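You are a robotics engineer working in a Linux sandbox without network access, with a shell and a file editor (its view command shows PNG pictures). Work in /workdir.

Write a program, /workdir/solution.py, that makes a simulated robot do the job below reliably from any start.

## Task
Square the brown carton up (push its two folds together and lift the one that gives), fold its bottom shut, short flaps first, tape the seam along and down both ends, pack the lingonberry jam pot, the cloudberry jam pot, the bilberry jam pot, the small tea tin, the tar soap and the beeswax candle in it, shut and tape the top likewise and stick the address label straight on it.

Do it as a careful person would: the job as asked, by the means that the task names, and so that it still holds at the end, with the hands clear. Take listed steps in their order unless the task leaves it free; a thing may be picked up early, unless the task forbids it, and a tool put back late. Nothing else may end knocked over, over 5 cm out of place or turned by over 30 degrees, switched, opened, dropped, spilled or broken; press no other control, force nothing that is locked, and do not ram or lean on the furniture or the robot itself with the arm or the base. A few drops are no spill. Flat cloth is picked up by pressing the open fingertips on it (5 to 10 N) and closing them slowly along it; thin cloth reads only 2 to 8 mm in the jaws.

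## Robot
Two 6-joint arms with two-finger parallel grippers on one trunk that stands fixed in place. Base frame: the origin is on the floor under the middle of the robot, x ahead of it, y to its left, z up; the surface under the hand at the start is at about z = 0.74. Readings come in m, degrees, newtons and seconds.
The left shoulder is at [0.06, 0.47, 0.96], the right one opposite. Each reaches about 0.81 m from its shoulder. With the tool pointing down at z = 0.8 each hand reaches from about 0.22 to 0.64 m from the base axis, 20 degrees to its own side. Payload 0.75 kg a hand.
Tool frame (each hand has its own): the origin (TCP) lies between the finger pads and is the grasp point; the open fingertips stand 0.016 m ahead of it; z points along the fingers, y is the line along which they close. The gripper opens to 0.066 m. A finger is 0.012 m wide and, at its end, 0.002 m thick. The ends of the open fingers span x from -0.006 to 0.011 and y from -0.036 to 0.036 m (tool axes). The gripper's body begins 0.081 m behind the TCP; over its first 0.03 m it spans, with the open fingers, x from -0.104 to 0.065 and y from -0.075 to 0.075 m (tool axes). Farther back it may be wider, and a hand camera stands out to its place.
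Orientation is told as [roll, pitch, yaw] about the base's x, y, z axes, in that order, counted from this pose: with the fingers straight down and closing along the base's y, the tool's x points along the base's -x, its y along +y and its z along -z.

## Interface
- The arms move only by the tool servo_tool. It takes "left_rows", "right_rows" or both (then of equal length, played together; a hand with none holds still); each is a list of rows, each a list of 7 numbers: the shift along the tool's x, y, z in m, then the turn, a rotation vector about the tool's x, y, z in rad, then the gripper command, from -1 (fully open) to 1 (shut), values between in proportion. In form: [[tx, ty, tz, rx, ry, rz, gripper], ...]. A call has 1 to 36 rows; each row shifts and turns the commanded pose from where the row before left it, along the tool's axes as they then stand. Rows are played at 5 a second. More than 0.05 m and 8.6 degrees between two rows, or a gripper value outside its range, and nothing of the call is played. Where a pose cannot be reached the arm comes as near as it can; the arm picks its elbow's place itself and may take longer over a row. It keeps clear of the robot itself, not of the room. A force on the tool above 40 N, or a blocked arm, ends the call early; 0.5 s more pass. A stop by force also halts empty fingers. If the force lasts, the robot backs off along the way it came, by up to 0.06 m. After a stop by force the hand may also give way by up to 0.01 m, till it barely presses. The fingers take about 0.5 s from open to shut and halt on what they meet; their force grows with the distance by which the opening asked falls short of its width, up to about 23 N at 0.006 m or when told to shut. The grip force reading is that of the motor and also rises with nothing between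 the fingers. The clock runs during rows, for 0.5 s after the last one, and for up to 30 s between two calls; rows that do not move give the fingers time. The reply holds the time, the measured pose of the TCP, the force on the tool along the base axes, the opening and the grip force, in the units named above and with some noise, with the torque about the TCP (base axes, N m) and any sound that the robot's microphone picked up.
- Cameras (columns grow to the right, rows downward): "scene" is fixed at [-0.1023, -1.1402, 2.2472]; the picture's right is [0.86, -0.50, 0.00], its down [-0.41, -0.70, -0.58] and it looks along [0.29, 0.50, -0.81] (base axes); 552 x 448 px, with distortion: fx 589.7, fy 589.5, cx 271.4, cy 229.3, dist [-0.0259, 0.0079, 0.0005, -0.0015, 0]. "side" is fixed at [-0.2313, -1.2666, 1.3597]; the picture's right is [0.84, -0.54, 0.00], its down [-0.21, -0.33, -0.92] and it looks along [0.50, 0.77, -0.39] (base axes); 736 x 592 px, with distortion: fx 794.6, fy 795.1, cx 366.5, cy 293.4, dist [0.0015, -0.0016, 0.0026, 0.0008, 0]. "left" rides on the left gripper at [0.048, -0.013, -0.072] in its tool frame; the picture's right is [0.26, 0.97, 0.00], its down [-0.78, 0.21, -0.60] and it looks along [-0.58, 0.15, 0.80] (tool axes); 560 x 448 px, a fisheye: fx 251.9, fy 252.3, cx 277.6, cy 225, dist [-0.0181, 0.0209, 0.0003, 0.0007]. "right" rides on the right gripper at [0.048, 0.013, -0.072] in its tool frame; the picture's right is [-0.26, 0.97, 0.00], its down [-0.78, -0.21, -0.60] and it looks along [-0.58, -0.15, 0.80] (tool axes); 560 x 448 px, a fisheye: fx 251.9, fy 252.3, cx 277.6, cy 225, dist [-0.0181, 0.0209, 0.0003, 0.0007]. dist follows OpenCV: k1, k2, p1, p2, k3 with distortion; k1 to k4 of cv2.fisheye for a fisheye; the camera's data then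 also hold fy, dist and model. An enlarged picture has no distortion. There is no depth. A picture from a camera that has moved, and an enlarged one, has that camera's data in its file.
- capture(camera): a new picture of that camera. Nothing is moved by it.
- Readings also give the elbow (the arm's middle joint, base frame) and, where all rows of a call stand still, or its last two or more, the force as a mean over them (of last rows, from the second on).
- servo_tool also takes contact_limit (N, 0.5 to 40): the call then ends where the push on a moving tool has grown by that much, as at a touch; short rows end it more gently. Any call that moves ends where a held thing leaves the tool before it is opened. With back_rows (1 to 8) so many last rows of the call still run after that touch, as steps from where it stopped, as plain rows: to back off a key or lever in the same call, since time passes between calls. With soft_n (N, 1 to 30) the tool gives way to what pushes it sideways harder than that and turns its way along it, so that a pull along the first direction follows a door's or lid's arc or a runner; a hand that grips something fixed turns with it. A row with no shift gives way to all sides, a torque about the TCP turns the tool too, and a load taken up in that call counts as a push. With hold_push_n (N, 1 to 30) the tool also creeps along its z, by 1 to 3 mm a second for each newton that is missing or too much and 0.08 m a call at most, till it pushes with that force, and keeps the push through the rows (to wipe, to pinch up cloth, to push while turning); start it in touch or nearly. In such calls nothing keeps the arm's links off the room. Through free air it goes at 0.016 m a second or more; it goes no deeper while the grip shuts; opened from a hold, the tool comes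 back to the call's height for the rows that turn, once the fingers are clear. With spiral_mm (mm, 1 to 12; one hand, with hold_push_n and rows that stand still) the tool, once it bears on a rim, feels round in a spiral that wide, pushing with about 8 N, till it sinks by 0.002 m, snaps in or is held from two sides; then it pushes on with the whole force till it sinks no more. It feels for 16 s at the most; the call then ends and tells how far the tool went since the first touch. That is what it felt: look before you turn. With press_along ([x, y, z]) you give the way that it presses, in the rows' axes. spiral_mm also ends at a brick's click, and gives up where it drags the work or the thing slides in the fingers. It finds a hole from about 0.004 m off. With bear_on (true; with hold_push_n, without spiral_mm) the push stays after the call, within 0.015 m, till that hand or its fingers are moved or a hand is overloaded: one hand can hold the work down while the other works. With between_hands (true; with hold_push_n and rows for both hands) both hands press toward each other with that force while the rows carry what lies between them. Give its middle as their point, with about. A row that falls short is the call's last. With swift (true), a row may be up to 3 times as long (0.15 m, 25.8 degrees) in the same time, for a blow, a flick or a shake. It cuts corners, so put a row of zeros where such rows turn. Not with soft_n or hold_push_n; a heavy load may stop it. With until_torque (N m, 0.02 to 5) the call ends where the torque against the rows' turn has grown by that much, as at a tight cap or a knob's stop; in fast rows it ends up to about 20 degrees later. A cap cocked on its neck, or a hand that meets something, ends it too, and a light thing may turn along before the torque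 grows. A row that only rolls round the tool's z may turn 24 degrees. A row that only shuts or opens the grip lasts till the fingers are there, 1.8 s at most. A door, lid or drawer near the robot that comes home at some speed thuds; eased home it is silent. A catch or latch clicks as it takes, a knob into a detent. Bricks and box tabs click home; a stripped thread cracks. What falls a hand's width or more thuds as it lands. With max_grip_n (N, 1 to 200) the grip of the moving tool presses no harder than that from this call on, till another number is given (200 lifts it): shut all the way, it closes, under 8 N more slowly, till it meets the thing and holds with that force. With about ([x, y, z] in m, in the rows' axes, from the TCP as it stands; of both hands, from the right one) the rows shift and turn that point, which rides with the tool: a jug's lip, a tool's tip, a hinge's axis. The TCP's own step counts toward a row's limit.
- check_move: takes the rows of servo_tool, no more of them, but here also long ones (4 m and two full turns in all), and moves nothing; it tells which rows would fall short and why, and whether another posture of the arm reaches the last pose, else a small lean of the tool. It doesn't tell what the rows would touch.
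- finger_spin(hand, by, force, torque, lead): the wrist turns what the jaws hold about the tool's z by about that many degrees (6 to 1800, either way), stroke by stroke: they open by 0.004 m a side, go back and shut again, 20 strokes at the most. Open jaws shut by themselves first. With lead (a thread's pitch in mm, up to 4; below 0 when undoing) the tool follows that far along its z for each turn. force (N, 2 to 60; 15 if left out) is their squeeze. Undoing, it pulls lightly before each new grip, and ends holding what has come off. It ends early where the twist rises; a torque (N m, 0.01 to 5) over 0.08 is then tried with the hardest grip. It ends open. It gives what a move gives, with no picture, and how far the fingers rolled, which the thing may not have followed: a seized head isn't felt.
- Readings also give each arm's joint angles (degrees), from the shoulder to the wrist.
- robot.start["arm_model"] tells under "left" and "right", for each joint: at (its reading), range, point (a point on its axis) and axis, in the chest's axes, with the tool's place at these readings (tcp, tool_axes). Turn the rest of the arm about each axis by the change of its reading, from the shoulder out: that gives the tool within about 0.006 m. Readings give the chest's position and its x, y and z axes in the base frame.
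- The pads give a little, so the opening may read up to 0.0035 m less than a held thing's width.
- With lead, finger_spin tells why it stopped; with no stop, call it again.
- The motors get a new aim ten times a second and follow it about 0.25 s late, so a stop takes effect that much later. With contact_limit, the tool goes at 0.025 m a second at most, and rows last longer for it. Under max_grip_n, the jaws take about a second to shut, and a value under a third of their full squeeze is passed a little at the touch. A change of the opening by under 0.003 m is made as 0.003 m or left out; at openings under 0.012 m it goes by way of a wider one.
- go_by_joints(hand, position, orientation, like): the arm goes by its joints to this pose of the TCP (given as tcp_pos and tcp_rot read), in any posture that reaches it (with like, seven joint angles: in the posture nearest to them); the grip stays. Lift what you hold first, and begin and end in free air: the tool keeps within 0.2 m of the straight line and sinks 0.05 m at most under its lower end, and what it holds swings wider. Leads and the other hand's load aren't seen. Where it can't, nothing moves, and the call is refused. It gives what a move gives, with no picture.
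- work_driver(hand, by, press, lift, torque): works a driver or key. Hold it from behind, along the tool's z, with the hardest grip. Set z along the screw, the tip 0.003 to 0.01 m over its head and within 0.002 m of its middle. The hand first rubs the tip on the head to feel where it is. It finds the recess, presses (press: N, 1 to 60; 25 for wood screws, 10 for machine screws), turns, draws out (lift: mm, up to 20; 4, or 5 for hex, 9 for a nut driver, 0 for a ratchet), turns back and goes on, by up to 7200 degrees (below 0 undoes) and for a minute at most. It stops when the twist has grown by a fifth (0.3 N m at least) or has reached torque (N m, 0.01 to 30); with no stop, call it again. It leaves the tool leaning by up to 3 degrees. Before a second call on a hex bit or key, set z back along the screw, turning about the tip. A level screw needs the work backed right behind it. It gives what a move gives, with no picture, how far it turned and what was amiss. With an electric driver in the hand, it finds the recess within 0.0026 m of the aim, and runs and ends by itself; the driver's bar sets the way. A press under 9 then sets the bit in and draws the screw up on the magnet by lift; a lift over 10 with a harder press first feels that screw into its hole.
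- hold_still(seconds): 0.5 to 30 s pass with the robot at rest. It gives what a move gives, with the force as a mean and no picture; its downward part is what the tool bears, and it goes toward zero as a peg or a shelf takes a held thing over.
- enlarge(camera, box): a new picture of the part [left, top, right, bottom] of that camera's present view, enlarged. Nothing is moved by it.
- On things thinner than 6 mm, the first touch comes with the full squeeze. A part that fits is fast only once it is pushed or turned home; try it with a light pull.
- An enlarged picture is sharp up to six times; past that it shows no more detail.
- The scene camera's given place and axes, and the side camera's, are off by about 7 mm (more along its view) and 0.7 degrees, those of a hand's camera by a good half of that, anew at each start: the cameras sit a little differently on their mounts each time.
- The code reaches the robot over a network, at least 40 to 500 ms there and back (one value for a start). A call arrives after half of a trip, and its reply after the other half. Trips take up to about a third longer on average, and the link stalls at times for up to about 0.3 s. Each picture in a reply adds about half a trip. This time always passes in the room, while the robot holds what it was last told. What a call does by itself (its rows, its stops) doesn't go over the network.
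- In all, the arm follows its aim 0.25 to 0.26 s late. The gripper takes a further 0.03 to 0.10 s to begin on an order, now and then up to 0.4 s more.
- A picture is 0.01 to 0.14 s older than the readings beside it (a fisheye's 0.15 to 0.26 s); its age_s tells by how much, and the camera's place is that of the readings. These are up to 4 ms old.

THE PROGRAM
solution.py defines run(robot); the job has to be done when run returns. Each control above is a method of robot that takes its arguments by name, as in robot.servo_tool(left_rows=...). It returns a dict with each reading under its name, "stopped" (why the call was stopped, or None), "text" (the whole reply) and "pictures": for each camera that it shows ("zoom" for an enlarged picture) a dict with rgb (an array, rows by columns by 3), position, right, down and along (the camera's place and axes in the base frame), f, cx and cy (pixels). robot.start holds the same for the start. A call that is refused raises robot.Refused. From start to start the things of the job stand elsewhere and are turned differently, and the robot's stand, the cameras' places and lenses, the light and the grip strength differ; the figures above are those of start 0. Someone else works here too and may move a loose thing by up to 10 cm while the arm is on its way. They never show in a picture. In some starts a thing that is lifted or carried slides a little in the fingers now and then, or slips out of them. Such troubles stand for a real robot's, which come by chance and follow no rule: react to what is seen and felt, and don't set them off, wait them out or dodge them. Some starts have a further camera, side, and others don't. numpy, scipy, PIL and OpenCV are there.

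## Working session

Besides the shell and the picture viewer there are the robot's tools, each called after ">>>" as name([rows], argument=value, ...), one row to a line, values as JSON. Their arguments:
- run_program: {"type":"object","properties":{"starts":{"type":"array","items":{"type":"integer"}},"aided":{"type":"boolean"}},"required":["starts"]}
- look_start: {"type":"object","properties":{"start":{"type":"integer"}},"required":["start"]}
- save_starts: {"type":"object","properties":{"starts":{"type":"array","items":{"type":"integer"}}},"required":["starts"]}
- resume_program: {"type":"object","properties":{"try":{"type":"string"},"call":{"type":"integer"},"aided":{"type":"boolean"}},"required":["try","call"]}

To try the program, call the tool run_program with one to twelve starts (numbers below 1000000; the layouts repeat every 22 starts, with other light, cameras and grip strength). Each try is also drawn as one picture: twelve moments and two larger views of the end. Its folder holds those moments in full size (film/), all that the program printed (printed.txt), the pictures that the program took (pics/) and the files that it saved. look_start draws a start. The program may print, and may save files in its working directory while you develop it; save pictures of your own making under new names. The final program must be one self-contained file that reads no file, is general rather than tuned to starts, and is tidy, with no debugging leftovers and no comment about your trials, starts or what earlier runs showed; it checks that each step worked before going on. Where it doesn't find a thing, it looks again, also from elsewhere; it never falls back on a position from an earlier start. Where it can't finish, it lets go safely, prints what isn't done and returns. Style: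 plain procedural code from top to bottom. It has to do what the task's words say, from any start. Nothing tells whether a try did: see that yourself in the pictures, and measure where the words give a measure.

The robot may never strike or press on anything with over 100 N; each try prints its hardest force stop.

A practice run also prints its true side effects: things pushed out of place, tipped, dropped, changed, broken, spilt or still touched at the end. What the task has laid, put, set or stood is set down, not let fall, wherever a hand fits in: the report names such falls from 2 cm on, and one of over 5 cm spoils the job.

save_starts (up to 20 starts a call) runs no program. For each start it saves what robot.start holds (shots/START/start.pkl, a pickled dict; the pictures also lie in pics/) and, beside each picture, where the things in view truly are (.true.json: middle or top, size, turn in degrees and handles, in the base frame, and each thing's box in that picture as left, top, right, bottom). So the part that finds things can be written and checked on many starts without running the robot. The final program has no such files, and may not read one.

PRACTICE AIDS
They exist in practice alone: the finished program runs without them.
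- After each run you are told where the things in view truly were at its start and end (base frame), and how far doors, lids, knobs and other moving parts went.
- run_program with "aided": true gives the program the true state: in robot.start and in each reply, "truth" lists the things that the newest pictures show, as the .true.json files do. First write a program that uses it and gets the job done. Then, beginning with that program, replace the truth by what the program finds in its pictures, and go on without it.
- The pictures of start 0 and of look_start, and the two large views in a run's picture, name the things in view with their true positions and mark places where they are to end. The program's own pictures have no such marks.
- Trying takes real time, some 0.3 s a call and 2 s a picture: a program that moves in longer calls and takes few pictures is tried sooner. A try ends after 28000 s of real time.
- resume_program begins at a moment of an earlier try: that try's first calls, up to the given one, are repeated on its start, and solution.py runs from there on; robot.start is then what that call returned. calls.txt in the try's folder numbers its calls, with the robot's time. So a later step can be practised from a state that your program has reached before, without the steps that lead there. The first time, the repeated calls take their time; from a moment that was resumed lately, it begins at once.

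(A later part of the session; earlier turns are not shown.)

```bash
cd /workdir && wc -l src/*.py dev/*.py && cat dev/ALL && ls runs | tail -5
```

```text
   264 src/a_motion.py
   303 src/c_goods.py
   329 src/d_carton.py
   137 src/e_tape.py
    57 src/f_flip.py
    75 dev/aid.py
    11 dev/build.py
    28 dev/carve.py
    28 dev/coll.py
    74 dev/dry.py
    30 dev/e.py
    18 dev/e_close.py
    35 dev/e_flip.py
    44 dev/e_hold.py
    19 dev/e_overfold.py
    23 dev/e_short.py
    20 dev/e_stand.py
    25 dev/e_tip2.py
     1 dev/exp.py
    72 dev/flaps.py
    46 dev/geo.py
   172 dev/lib.py
     9 dev/mk.py
    19 dev/mont.py
    21 dev/ov.py
    22 dev/scan.py
    28 dev/t1.py
    24 dev/t2.py
    25 dev/t3.py
    20 dev/t4.py
    15 dev/t5.py
    11 dev/t6.py
    19 dev/t7.py
    18 dev/t8.py
    14 dev/tab.py
     9 dev/tab2.py
    10 dev/tv.py
    67 dev/x.py
  2142 total
survey;clear_work_area;place_carton;sq;st;shut_flaps(HIGH);tape_seam(HIGH);flip;rebox('packing place');pack;rebox;shut_flaps(LOW);tape_seam(LOW)
076_start1
076_start11
076_start2
076_start8
077_start1
```

```bash
cd /workdir && cat src/a_motion.py
```

```text
"""Squares up a flat carton, seals its bottom, packs it, seals its top and labels it."""
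import math

import cv2
import numpy as np
from scipy.spatial.transform import Rotation

X, Y, Z = np.eye(3)
HANDS = ('left', 'right')
OPEN, SHUT = -1.0, 1.0
TABLE = 0.74
STRAIGHT_DOWN = np.diag([-1.0, 1.0, -1.0])
SHOULDER = {'left': np.array([0.06, 0.47, 0.96]), 'right': np.array([0.06, -0.47, 0.96])}
UPPER_ARM, FOREARM, WRIST_TO_TCP = 0.3058, 0.3, 0.1997
JOINT_LOW = np.array([-175, -100, -5, -172, -100, -172])
JOINT_HIGH = np.array([175, 68, 160, 172, 122, 172])
JOINT_SIGN = {'left': np.array([-1, 1, 1, -1, 1, -1]), 'right': np.ones(6)}

S = {}  # the robot, its newest readings, what the hands were told and where things were seen


class GiveUp(Exception):
    """A step could not be done."""


# ---------------------------------------------------------------- geometry

def vec(*values):
    return np.array(values, float)


def unit(v):
    return v / np.linalg.norm(v)


def heading(az):
    return vec(math.cos(math.radians(az)), math.sin(math.radians(az)), 0)


def axes_of(az):
    return heading(az), heading(az + 90)


def sloping(direction, degrees):
    return math.cos(math.radians(degrees)) * direction + math.sin(math.radians(degrees)) * Z


def azimuth(v):
    return float(np.degrees(np.arctan2(v[1], v[0])))


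def wrap(angle, period=360):
    return (angle + period / 2) % period - period / 2


def spin(rotvec):
    return cv2.Rodrigues(np.asarray(rotvec, float))[0]


def rotvec_of(R):
    return cv2.Rodrigues(R)[0].ravel()


def turn(axis, degrees):
    return spin(axis * math.radians(degrees))


def pointing(az, pitch=90, roll=0):
    """Tool axes for fingers that point to az, pitch below level. Roll 0 has the hand's camera below them."""
    return turn(Z, az) @ turn(Y, pitch - 90) @ STRAIGHT_DOWN @ turn(Z, -roll)


def grip_for(gap):
    return float(np.clip(1 - gap / 0.033, OPEN, SHUT))


def raised(pose, by):
    return (pose[0] + by * Z, *pose[1:])


def between(a, b, steps):
    """The poses from a (left out) to b."""
    rv = rotvec_of(a[1].T @ b[1])
    return [(a[0] + (b[0] - a[0]) * k / steps, a[1] @ spin(rv * k / steps)) for k in range(1, steps + 1)]


def steps_for(a, b, length, degrees):
    angle = np.degrees(np.linalg.norm(rotvec_of(a[1].T @ b[1])))
    return max(1, int(np.ceil(max(np.linalg.norm(b[0] - a[0]) / length, angle / degrees) - 1e-6)))


# ---------------------------------------------------------------- the arms

def postures(hand, p, R):
    """The wrist's distance from the shoulder and the two sets of joint angles that reach a pose."""
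    x, y, z = (p - WRIST_TO_TCP * R[:, 2] - SHOULDER[hand]).tolist()
    reach = math.sqrt(x * x + y * y + z * z)
    m = min(max(reach, 0.05), UPPER_ARM + FOREARM - 1e-4)
    waist, rise = math.atan2(y, x), math.atan2(z, math.hypot(x, y))
    lift = rise + math.acos((UPPER_ARM ** 2 + m * m - FOREARM ** 2) / (2 * UPPER_ARM * m))
    slope = math.acos((FOREARM ** 2 + m * m - UPPER_ARM ** 2) / (2 * FOREARM * m)) - rise
    cw, sw, cs, ss = math.cos(waist), math.sin(waist), math.cos(slope), math.sin(slope)
    M = (np.array([[cw * cs, sw * cs, -ss], [-sw, cw, 0], [cw * ss, sw * ss, cs]]) @ R).tolist()
    bend, twist = math.atan2(math.hypot(M[1][2], M[2][2]), M[0][2]), math.atan2(M[1][2], -M[2][2])
    ct, st = math.cos(twist), math.sin(twist)
    roll = math.atan2(math.sin(bend) * M[0][1] + math.cos(bend) * (ct * M[2][1] - st * M[1][1]), ct * M[1][1] + st * M[2][1])
    waist, lift, slope, twist, bend, roll = map(math.degrees, (waist, lift, slope, twist, bend, roll))
    arm = [waist, 78.8 - lift, slope + 11.2 + lift]
    return reach, np.array([arm + [twist, bend, roll], arm + [wrap(twist + 180), -bend, wrap(roll + 180)]])


def pose_of(hand, q):
    """The tool's pose at these joint angles."""
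    lift = 78.8 - q[1]
    slope = q[2] - 11.2 - lift
    wrist = SHOULDER[hand] + UPPER_ARM * sloping(heading(q[0]), lift) + FOREARM * sloping(heading(q[0]), -slope)
    R = turn(Z, q[0]) @ turn(Y, slope) @ turn(X, q[3]) @ turn(Y, q[4]) @ turn(X, q[5]) @ np.c_[-Z, Y, X]
    return wrist + WRIST_TO_TCP * R[:, 2], R


def ease(reach, q):
    """How far a posture is from the joints' ends, full stretch and a straight wrist, in about degrees."""
    return min((0.6 - reach) * 500, np.minimum(q - JOINT_LOW, JOINT_HIGH - q).min(), abs(q[4]) - 6)


def ease_along(hand, q, ways):
    """The least ease on the path through ways, for an arm that starts in posture q."""
    least = 90.0
    for a, b in zip([ways[0]] + list(ways), ways):
        for p, R in between(a, b, steps_for(a, b, 0.04, 10)):
            reach, options = postures(hand, p, R)
            changes = wrap(options - q)
            q = q + changes[np.abs(changes).sum(axis=1).argmin()]
            least = min(least, ease(reach, q))
    return least


def best_posture(hand, ways):
    """The ease of a path and the posture to begin it in."""
    now = joints(hand)
    rated = [(ease_along(hand, q, ways), q) for q in postures(hand, *ways[0][:2])[1]]
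    return max(rated, key=lambda r: min(r[0], 12) - 0.01 * np.abs(r[1] - now).max())


def call(name, **args):
    reply = getattr(S['robot'], name)(**args)
    if 'left_tcp_pos' in reply:
        S['now'] = reply
    S['heard'] += ' '.join(line for line in reply['text'].split('\n') if line.startswith('heard'))
    return reply


def joints(hand):
    return np.delete(np.array(S['now'][hand + '_joint angles'], float), 2) * JOINT_SIGN[hand]


def tool(hand):
    """The pose that the tool is read at."""
    R = Rotation.from_euler('xyz', S['now'][hand + '_tcp_rot'], degrees=True).as_matrix()
    return np.array(S['now'][hand + '_tcp_pos'], float), R @ STRAIGHT_DOWN


def gap(hand):
    return S['now'][hand + '_finger_gap']


def reset_aim(hand, p, R):
    S['aim'][hand] = S['told'][hand] = (p, R)
    S['bias'][hand] = np.zeros(6)


def move(left=None, right=None, speed=0.15, rate=38, rest=1, **options):
    """Lead the hands through lists of (position, axes[, grip]). Tells whether they were not stopped."""
    ways = {h: w for h, w in zip(HANDS, (left, right)) if w}
    rows = {h: [] for h in ways}
    for i in range(max(map(len, ways.values()))):
        goals = {}
        for h, w in ways.items():
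            p, R, *grip = w[min(i, len(w) - 1)]
            S['aim'][h] = (p, R)
            S['grip'][h] = grip[0] if grip else S['grip'][h]
            goals[h] = (p + S['bias'][h][:3], spin(S['bias'][h][3:]) @ R)
        steps = max(steps_for(S['told'][h], goals[h], speed / 5, rate / 5) for h in ways)
        for h in ways:
            for p, R in between(S['told'][h], goals[h], steps):
                p0, R0 = S['told'][h]
                rows[h].append([*map(float, R0.T @ (p - p0)), *map(float, rotvec_of(R0.T @ R)), S['grip'][h]])
                S['told'][h] = (p, R)
    for h in ways:
        rows[h] += [[0.0] * 6 + [S['grip'][h]]] * rest
    for i in range(0, max(map(len, rows.values())), 36):
        reply = call('servo_tool', **{h + '_rows': r[i:i + 36] for h, r in rows.items()}, **options)
        if reply['stopped'] or 'out of reach' in reply['text']:
            for h in ways:
                reset_aim(h, *tool(h))
            return False
    return True


def go(hand, *ways, **options):
    return move(**{hand: list(ways)}, **options)


def shift(hand, *offsets, **options):
    """Move the aim by offsets, each counted from where it is now."""
    p, R = S['aim'][hand]
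    return go(hand, *[(p + d, R) for d in offsets], **options)


def set_grip(hand, grip, rest=4):
    return go(hand, (*S['aim'][hand], grip), rest=rest)


def trim(hand, free=None, gain=0.85):
    """The joints are soft: from now on, ask for as much more as the tool fell short, except along free."""
    (p, R), (q, Q) = S['aim'][hand], tool(hand)
    short = p - q
    if free is not None:
        short -= free * (short @ free)
    S['bias'][hand] = S['bias'][hand] + gain * np.r_[short, rotvec_of(R @ Q.T)]


def detour(hand, goal, q):
    """By how much to rise first and to come down last, so that a move by the joints clears what stands on the table."""
    blocks, now, rated = obstacles(), S['aim'][hand], []
    wanted = min(0.05, room_for(now, blocks) - 0.008, room_for(goal, blocks) - 0.008)
    for up, down in ((0, 0), (0.06, 0), (0, 0.06), (0.06, 0.06), (0.12, 0), (0, 0.12), (0.12, 0.06), (0.06, 0.12), (0.12, 0.12), (0.2, 0.12), (0.12, 0.2)):
        ends = []
        for pose, like, by in ((now, joints(hand), up), (goal, q, down)):
            reach, options = postures(hand, *raised(pose, by)[:2])
            nearest = options[np.abs(options - like).sum(axis=1).argmin()]
            ends += [nearest] if by == 0 or ease(reach, nearest) > 0 else []
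        if len(ends) == 2:
            room = min(room_for(pose_of(hand, ends[0] + s * (ends[1] - ends[0])), blocks) for s in np.linspace(0.05, 0.95, 15))
            rated.append((room, up, down))
            if room > wanted:
                break
    return max(rated)[1:]


def travel(hand, *ways):
    """Go through free air to the first of ways, in the posture that suits all of them."""
    q = best_posture(hand, ways)[1]
    up, down = detour(hand, ways[0][:2], q)
    if up:
        shift(hand, up * Z, rest=0)
    if len(ways[0]) > 2 and ways[0][2] != S['grip'][hand]:
        set_grip(hand, ways[0][2], rest=0)
    p, R = raised(ways[0], down)[:2]
    rpy = Rotation.from_matrix(R @ STRAIGHT_DOWN).as_euler('xyz', degrees=True)
    try:
        call('go_by_joints', hand=hand, position=p.tolist(), orientation=rpy.tolist(),
             like=np.insert(q * JOINT_SIGN[hand], 2, 0).tolist())
    except S['robot'].Refused:
        raise GiveUp(f'the {hand} arm finds no way')
    reset_aim(hand, p, R)
    if down:
        go(hand, ways[0])


def begin(robot):
    S.update(robot=robot, now=robot.start, heard='', aim={}, told={}, bias={}, grip={h: OPEN for h in HANDS})
    for hand in HANDS:
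        reset_aim(hand, *tool(hand))
```

```bash
cd /workdir && cat src/c_goods.py
```

```text
# ---------------------------------------------------------------- handling the goods

GOODS = {  # height and width in the fingers
    'lingonberry jam pot': (0.063, 0.048), 'cloudberry jam pot': (0.063, 0.048), 'bilberry jam pot': (0.063, 0.048),
    'small tea tin': (0.068, 0.05), 'tar soap': (0.026, 0.044), 'beeswax candle': (0.058, 0.042)}
SOAP = 'tar soap'


def hand_outline(opening):
    """Points on the hand, in the tool's axes."""
    points = []
    for z, x0, x1, y in ((0.016, -0.005, 0.009, 0.003), (-0.005, -0.011, 0.015, 0.012), (-0.026, -0.018, 0.022, 0.021),
                         (-0.047, -0.025, 0.028, 0.029)):
        points += [(x, s * (y + opening / 2), z) for x in (x0, x1) for s in (-1, 1)]
    points += [(x, y, z) for x in (-0.035, 0.027) for y in np.linspace(-0.075, 0.075, 5) for z in (-0.068, -0.1)]
    for x, z in ((0.065, -0.066), (0.065, -0.088), (-0.064, -0.113), (-0.102, -0.096), (-0.112, -0.13)):
        points += [(x, y, z) for y in (-0.023, 0.023)]
    points += [(x, y, z) for x, y in ((0.032, 0), (-0.032, 0), (0, 0.032), (0, -0.032)) for z in (-0.13, -0.17, -0.21)]
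    return np.array(points)


HAND_OUTLINE = {OPEN: hand_outline(0.066), SHUT: hand_outline(0)}


def block(centre, az, length, width, rounding, height):
    """An upright block: half its length and width, grown by rounding."""
    return vec(centre[0], centre[1], az, length, width, rounding, TABLE + height)


def good_block(name):
    centre, az = S['goods'][name]
    height, width = GOODS[name]
    return block(centre, az, 0.033, 0.022, 0, height) if name == SOAP else block(centre, 0, 0, 0, width / 2, height)


def fixtures():
    """The gun, the label on its feeder, the robot's stand and the leaning sheet."""
    (gun, gun_az), (label, label_az), (sheet, sheet_az) = S['gun'], S['label'], S['sheet']
    blocks = [block(gun + 0.033 * heading(gun_az), 0, 0, 0, 0.056, 0.058), block(gun, gun_az, 0.155, 0.04, 0, 0.05),
              block(label + 0.026 * heading(label_az), label_az, 0.06, 0.06, 0, 0.076),
              block(label, label_az, 0.057, 0.038, 0, 0.076), block(vec(-0.13, 0), 0, 0.3, 0.7, 0, 0.093)]
    return blocks + [block(sheet + (0.2 + 0.5 * h) * heading(sheet_az), sheet_az, 0.2, 0.22, 0, h + 0.04)
                     for h in np.arange(0, 0.3, 0.04)]


def obstacles(but=None):
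    """All that stands on the table; the carton comes last."""
    blocks = fixtures() + [good_block(name) for name in S['goods'] if name != but]
    if 'box' in S:
        return blocks + [block(*S['box'], LONG + 0.005, SHORT + 0.005, 0, S['crease'] + FLAP)]
    (O, az), angle = S['carton'], math.radians(S['wall angle'])
    return blocks + [block(O + 0.075 * math.cos(angle) * heading(az), az, 0.107 + 0.075 * abs(math.cos(angle)), 0.123, 0, 0.009 + 0.15 * math.sin(angle))]


def clearance(points, blocks):
    """How far each point is from the nearest block."""
    B = np.array(blocks)
    d = points[:, None, :2] - B[:, :2]
    cos, sin = np.cos(np.radians(B[:, 2])), np.sin(np.radians(B[:, 2]))
    u, v = np.abs(d[..., 0] * cos + d[..., 1] * sin) - B[:, 3], np.abs(d[..., 1] * cos - d[..., 0] * sin) - B[:, 4]
    flat = np.hypot(np.maximum(u, 0), np.maximum(v, 0)) + np.minimum(np.maximum(u, v), 0) - B[:, 5]
    return np.maximum(flat, points[:, None, 2] - B[:, 6]).min(axis=1)


def room_for(pose, blocks):
    return clearance(HAND_OUTLINE[SHUT if SHUT in pose[2:] else OPEN] @ pose[1].T + pose[0], blocks).min()


def grasps(hand, name, centre, az, tilt, depth, slack=0):
    """The ways to hold a good that stands at a place, best first. The jaws may be askew on the soap by slack."""
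    blocks, found = obstacles(but=name), []
    turns = [(a, 0) for a in range(-180, 180, 15)]
    if name == SOAP and az is not None:
        turns = [(az + half + askew, askew) for half in (0, 180) for askew in range(-slack, slack + 1, 8)]
    for a, askew in turns:
        pose = (centre + (GOODS[name][0] - depth) * Z, pointing(a, 90 - tilt))
        easy = min(max(ease(reach, q) for q in qs) for reach, qs in (postures(hand, *raised(pose, h)) for h in (0, 0.07)))
        room = room_for(pose, blocks) if easy > 2 else 0
        if room > 0.007:
            found.append((min(room, 0.035) + 0.0005 * (min(easy, 25) - abs(askew)), pose))
    return sorted(found, key=lambda g: -g[0])


def carry_path(name, first, last):
    """The lowest clear way from one grasp to another."""
    blocks = obstacles(but=name)
    for height in (0.025, 0.055, 0.115, 0.22):
        path = [raised(first, height), *between(raised(first, height), raised(last, height), 24)]
        feet = np.array([p * vec(1, 1, 0) + (TABLE + height + 0.008) * Z for p, R in path[1:-1]])
        if clearance(feet, blocks).min() > 0.045 and min(room_for(pose, blocks) for pose in path[3:-3]) > 0.02:
            break
    return [first, path[0], path[12], path[-1], last]


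def plan_shift(name, spots, usable=lambda centre, az: True):
    """A hand and a path that take a good to the first of the spots that will do."""
    centre, az = S['goods'][name]
    depths = {tilt: 0.003 + tilt / 9000 if name == SOAP else 0.012 + tilt / 9000 for tilt in (0, 15, 30, 45, 60)}
    picks = {(h, t): grasps(h, name, centre, az, t, depths[t], 24)[:4] for t in depths for h in HANDS}
    for spot in spots:
        plans = []
        for (hand, tilt), options in picks.items():
            puts = grasps(hand, name, spot, None, tilt, depths[tilt]) if options else []
            plans += [(min(a[0], b[0]) + 0.2 * max(a[0], b[0]) - 0.0003 * tilt - 0.001 * steps_for(a[1], b[1], 1, 20), hand, a[1], b[1])
                      for a in options for b in puts]
        for _, hand, first, last in sorted(plans, key=lambda plan: -plan[0])[:25]:
            if usable(spot, azimuth(last[1][:, 1]) - 90):
                path = carry_path(name, first, last)
                if best_posture(hand, [hover(first)] + path)[0] > 1:
                    return hand, path
    return None


def hover(grasp, distance=0.17):
    """The pose from which the hand comes down to a grasp."""
    p, R = grasp[:2]
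    return p + distance * unit(Z - R[:, 2]), R, OPEN


def park(hand):
    """Take a hand out of the other one's way."""
    pose = (SHOULDER[hand] + vec(0.3, -0.15 if hand == 'left' else 0.0, 0.1), STRAIGHT_DOWN, OPEN)
    if np.linalg.norm(tool(hand)[0] - pose[0]) > 0.03:
        travel(hand, pose)


def pick_up(hand, name, path):
    """Look at a good from close by and grip it. Tells whether it is in the hand."""
    park('left' if hand == 'right' else 'right')
    before, before_az = S['goods'][name]
    p, R = path[0]
    travel(hand, hover(path[0]), *path)
    go(hand, hover(path[0], 0.09))
    find_good(hand, name)
    centre, az = S['goods'].get(name, (None, None))
    if centre is None or np.linalg.norm(centre - before) > 0.03 or (name == SOAP and abs(wrap(az - before_az, 180)) > 20):
        lift_off(hand)
        return False
    pose = (p + centre - before, turn(Z, wrap(az - before_az, 180) if name == SOAP else 0) @ R)
    go(hand, hover(pose, 0.04))
    trim(hand)
    if go(hand, pose, speed=0.08) and tool(hand)[0][2] < pose[0][2] + 0.009:
        set_grip(hand, SHUT, rest=5)
        if holding(hand, name):
            return True
        set_grip(hand, OPEN)
    lift_off(hand)
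    return False


def back_off(hand, name):
    """Draw the open hand back from a good and see where that stands."""
    pose = S['aim'][hand]
    go(hand, hover(pose, 0.09))
    find_good(hand, name)
    go(hand, hover(pose))


def holding(hand, name):
    return abs(gap(hand) - GOODS[name][1]) < 0.007


def lift_good(hand, name, pose):
    if not go(hand, pose, speed=0.1) or not holding(hand, name):
        return False
    trim(hand, gain=0.6)
    return True


def shift_good(name, spots, usable=lambda centre, az: True):
    """Try to set a good down at another spot on the table."""
    plan = plan_shift(name, spots, usable)
    if plan is None:
        raise GiveUp(f'no way to move the {name}')
    hand, path = plan
    if not pick_up(hand, name, path):
        return
    put = path[-1]
    if lift_good(hand, name, path[1]) and go(hand, *path[2:-1], raised(put, 0.02), speed=0.13) and holding(hand, name):
        trim(hand)
        go(hand, put, speed=0.05)
        S['goods'][name] = (put[0] * vec(1, 1, 0) + TABLE * Z, azimuth(put[1][:, 1]) - 90)
    set_grip(hand, OPEN, rest=3)
    back_off(hand, name)


def free_spots(name, keep_out=()):
    """The places on the table where a good could stand with room for the fingers."""
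    spots = S['table']
    spots = spots[clearance(spots, obstacles(but=name)) > 0.052]
    return spots[clearance(spots, keep_out) > 0.028] if len(keep_out) else spots


def work_area():
    """What the hands and the carton sweep over till the box is packed."""
    (O, az), (P, pop_az), (W, box_az) = S['carton'], S['pop place'], S['box place']
    start, goal, askew = O + 0.075 * heading(az), P + 0.075 * heading(pop_az), wrap(az - pop_az)
    margin = np.interp(abs(askew), [7, 30], [0.01, 0.04])
    zones = [block(start + s * (goal - start), az, 0.19, 0.13, 0, 1) for s in np.linspace(0.2, 1, 5)]
    zones += [block(goal, pop_az + s * askew, 0.18, 0.123, margin, 1) for s in np.linspace(0, 1, 6)]
    return zones + [block(P + 0.055 * heading(pop_az), pop_az, 0.325, 0.085, 0, 1),
                    block(P - 0.2 * heading(pop_az + 90), pop_az, 0.1, 0.2, 0, 1),
                    block(W - 0.07 * heading(box_az + 90), box_az, 0.085, 0.32, 0, 1),
                    block(W - 0.07 * heading(box_az + 90), box_az, LONG + 0.05, SHORT + 0.12, 0, 1)]


def clear_work_area():
    for _ in range(14):
        zones = work_area()
        blocking = [name for name, (centre, _) in S['goods'].items() if clearance(centre[None], zones)[0] < 0.018]
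        if not blocking:
            return
        for name in sorted(blocking, key=lambda n: -S['goods'][n][0][1]):
            spots = free_spots(name, zones)
            room = np.minimum(clearance(spots, obstacles(but=name)), 0.08)
            out_of_reach = np.linalg.norm((spots - SHOULDER['right'])[:, :2], axis=1) > 0.58
            order = np.argsort(0.4 * np.linalg.norm(spots - S['goods'][name][0], axis=1) - 4 * room + 0.3 * out_of_reach)
            spots = spots[np.r_[order[:3], order[3::8]]]
            if plan_shift(name, spots):
                shift_good(name, spots)
                break
        else:
            break
    raise GiveUp('the goods could not be moved out of the way')


# ---------------------------------------------------------------- packing

SLOTS = dict(zip(GOODS, ((1, -1), (-1, -1), (1, 1), (-1, 1), (0, 1), (0, -1))))  # along and across the box


def packing_hold(name):
    """The lean that lifts the hand's camera bracket over the flaps, and how deep the fingers reach down the good."""
    return (28, -0.004) if name == SOAP else (12, 0.003)


def plan_packing(name, centre, az):
    """The right hand's path that takes a good into its slot. The hand rolls to reach into the corners."""
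    c, box_az = S['box']
    e, f = axes_of(box_az)
    (along, across), (tilt, depth) = SLOTS[name], packing_hold(name)
    hold = GOODS[name][0] - depth
    level = pointing(box_az + 90 * across, 90 - tilt)
    R = turn(f, -20 * along) @ level
    slot = c + 0.048 * along * e + 0.034 * across * f + (0.022 + 0.94 * hold if along else 0.013 + hold) * Z
    entry = slot * vec(1, 1, 0) - 0.008 * across * f - 0.008 * along * e + (TABLE + LOW + FLAP + 0.025 + hold) * Z
    for _, first in grasps('right', name, centre, az, tilt, depth)[:8]:
        top = hover(first, (entry[2] - first[0][2]) * 0.98)[:2]
        a0 = azimuth(first[1][:, 1]) - 90
        for swing in sorted(wrap(box_az + 90 * across - a0) + vec(0, -360, 360), key=abs)[:2]:
            way = [(top[0] + s * (entry - top[0]), pointing(a0 + s * swing, 90 - tilt)) for s in (0.25, 0.5, 0.75, 1)]
            path = [first, raised(first, 0.03), top, *way, (entry, R), (entry * vec(1, 1, 0) + (slot[2] + 0.03) * Z, R), (slot, R)]
            if best_posture('right', path)[0] > 1:
                return path
    return None


def pack_good(name, path):
    if not pick_up('right', name, path):
        return
    if lift_good('right', name, path[1]) and go('right', *path[2:-2], speed=0.15) and holding('right', name):
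        trim('right', free=Z)
        go('right', path[-2], speed=0.1)
        trim('right')
        go('right', path[-1], speed=0.05)
        set_grip('right', grip_for(GOODS[name][1] + 0.01), rest=3)
        peek(LOW)
        go('right', path[-2], raised(path[-3], 0.02), speed=0.1)
        del S['goods'][name]
    set_grip('right', OPEN, rest=0)


def pack():
    for name in GOODS:
        for _ in range(6):
            if name not in S['goods']:
                break
            path = plan_packing(name, *S['goods'][name])
            if path:
                pack_good(name, path)
                find_box(LOW, 'packing')
                continue
            spots = free_spots(name, [block(*S['box'], LONG + 0.05, SHORT + 0.08, 0, 1)])
            spots = spots[np.argsort(np.linalg.norm(spots[:, :2] - vec(0.36, -0.01), axis=1))[:40]]
            shift_good(name, spots, lambda centre, az: plan_packing(name, centre, az) is not None)
        else:
            raise GiveUp(f'the {name} is not packed')


def choose_places():
    """Where the carton is popped open and where the box stands: in both arms' reach and clear of what must stay."""
    edge, gun_y = S['table'][:, 0].min() - 0.035, S['gun'][0][1]
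    fixed, y = fixtures(), max(-0.18, gun_y + 0.4)
    far_edge = np.array([(0.123, s, TABLE) for s in np.arange(-0.27, 0.23, 0.02)])
    for x in np.arange(np.clip(S['carton'][0][0], edge + 0.12, 0.42), 0.305, -0.005):
        if clearance(far_edge + vec(x, y, 0), fixed).min() > 0.025:
            break
    S['pop place'] = (vec(x, y, TABLE), -87.0)
    for x in np.arange(max(0.37, edge + 0.112), edge + 0.11, -0.01):
        if clearance(vec(x + 0.14, -0.125, TABLE)[None], fixed)[0] > 0.05:
            break
    S['box place'] = (vec(x, -0.12, TABLE), -2.0)
    S['packing place'] = (vec(max(0.37, x), -0.25, TABLE), -2.0)
```

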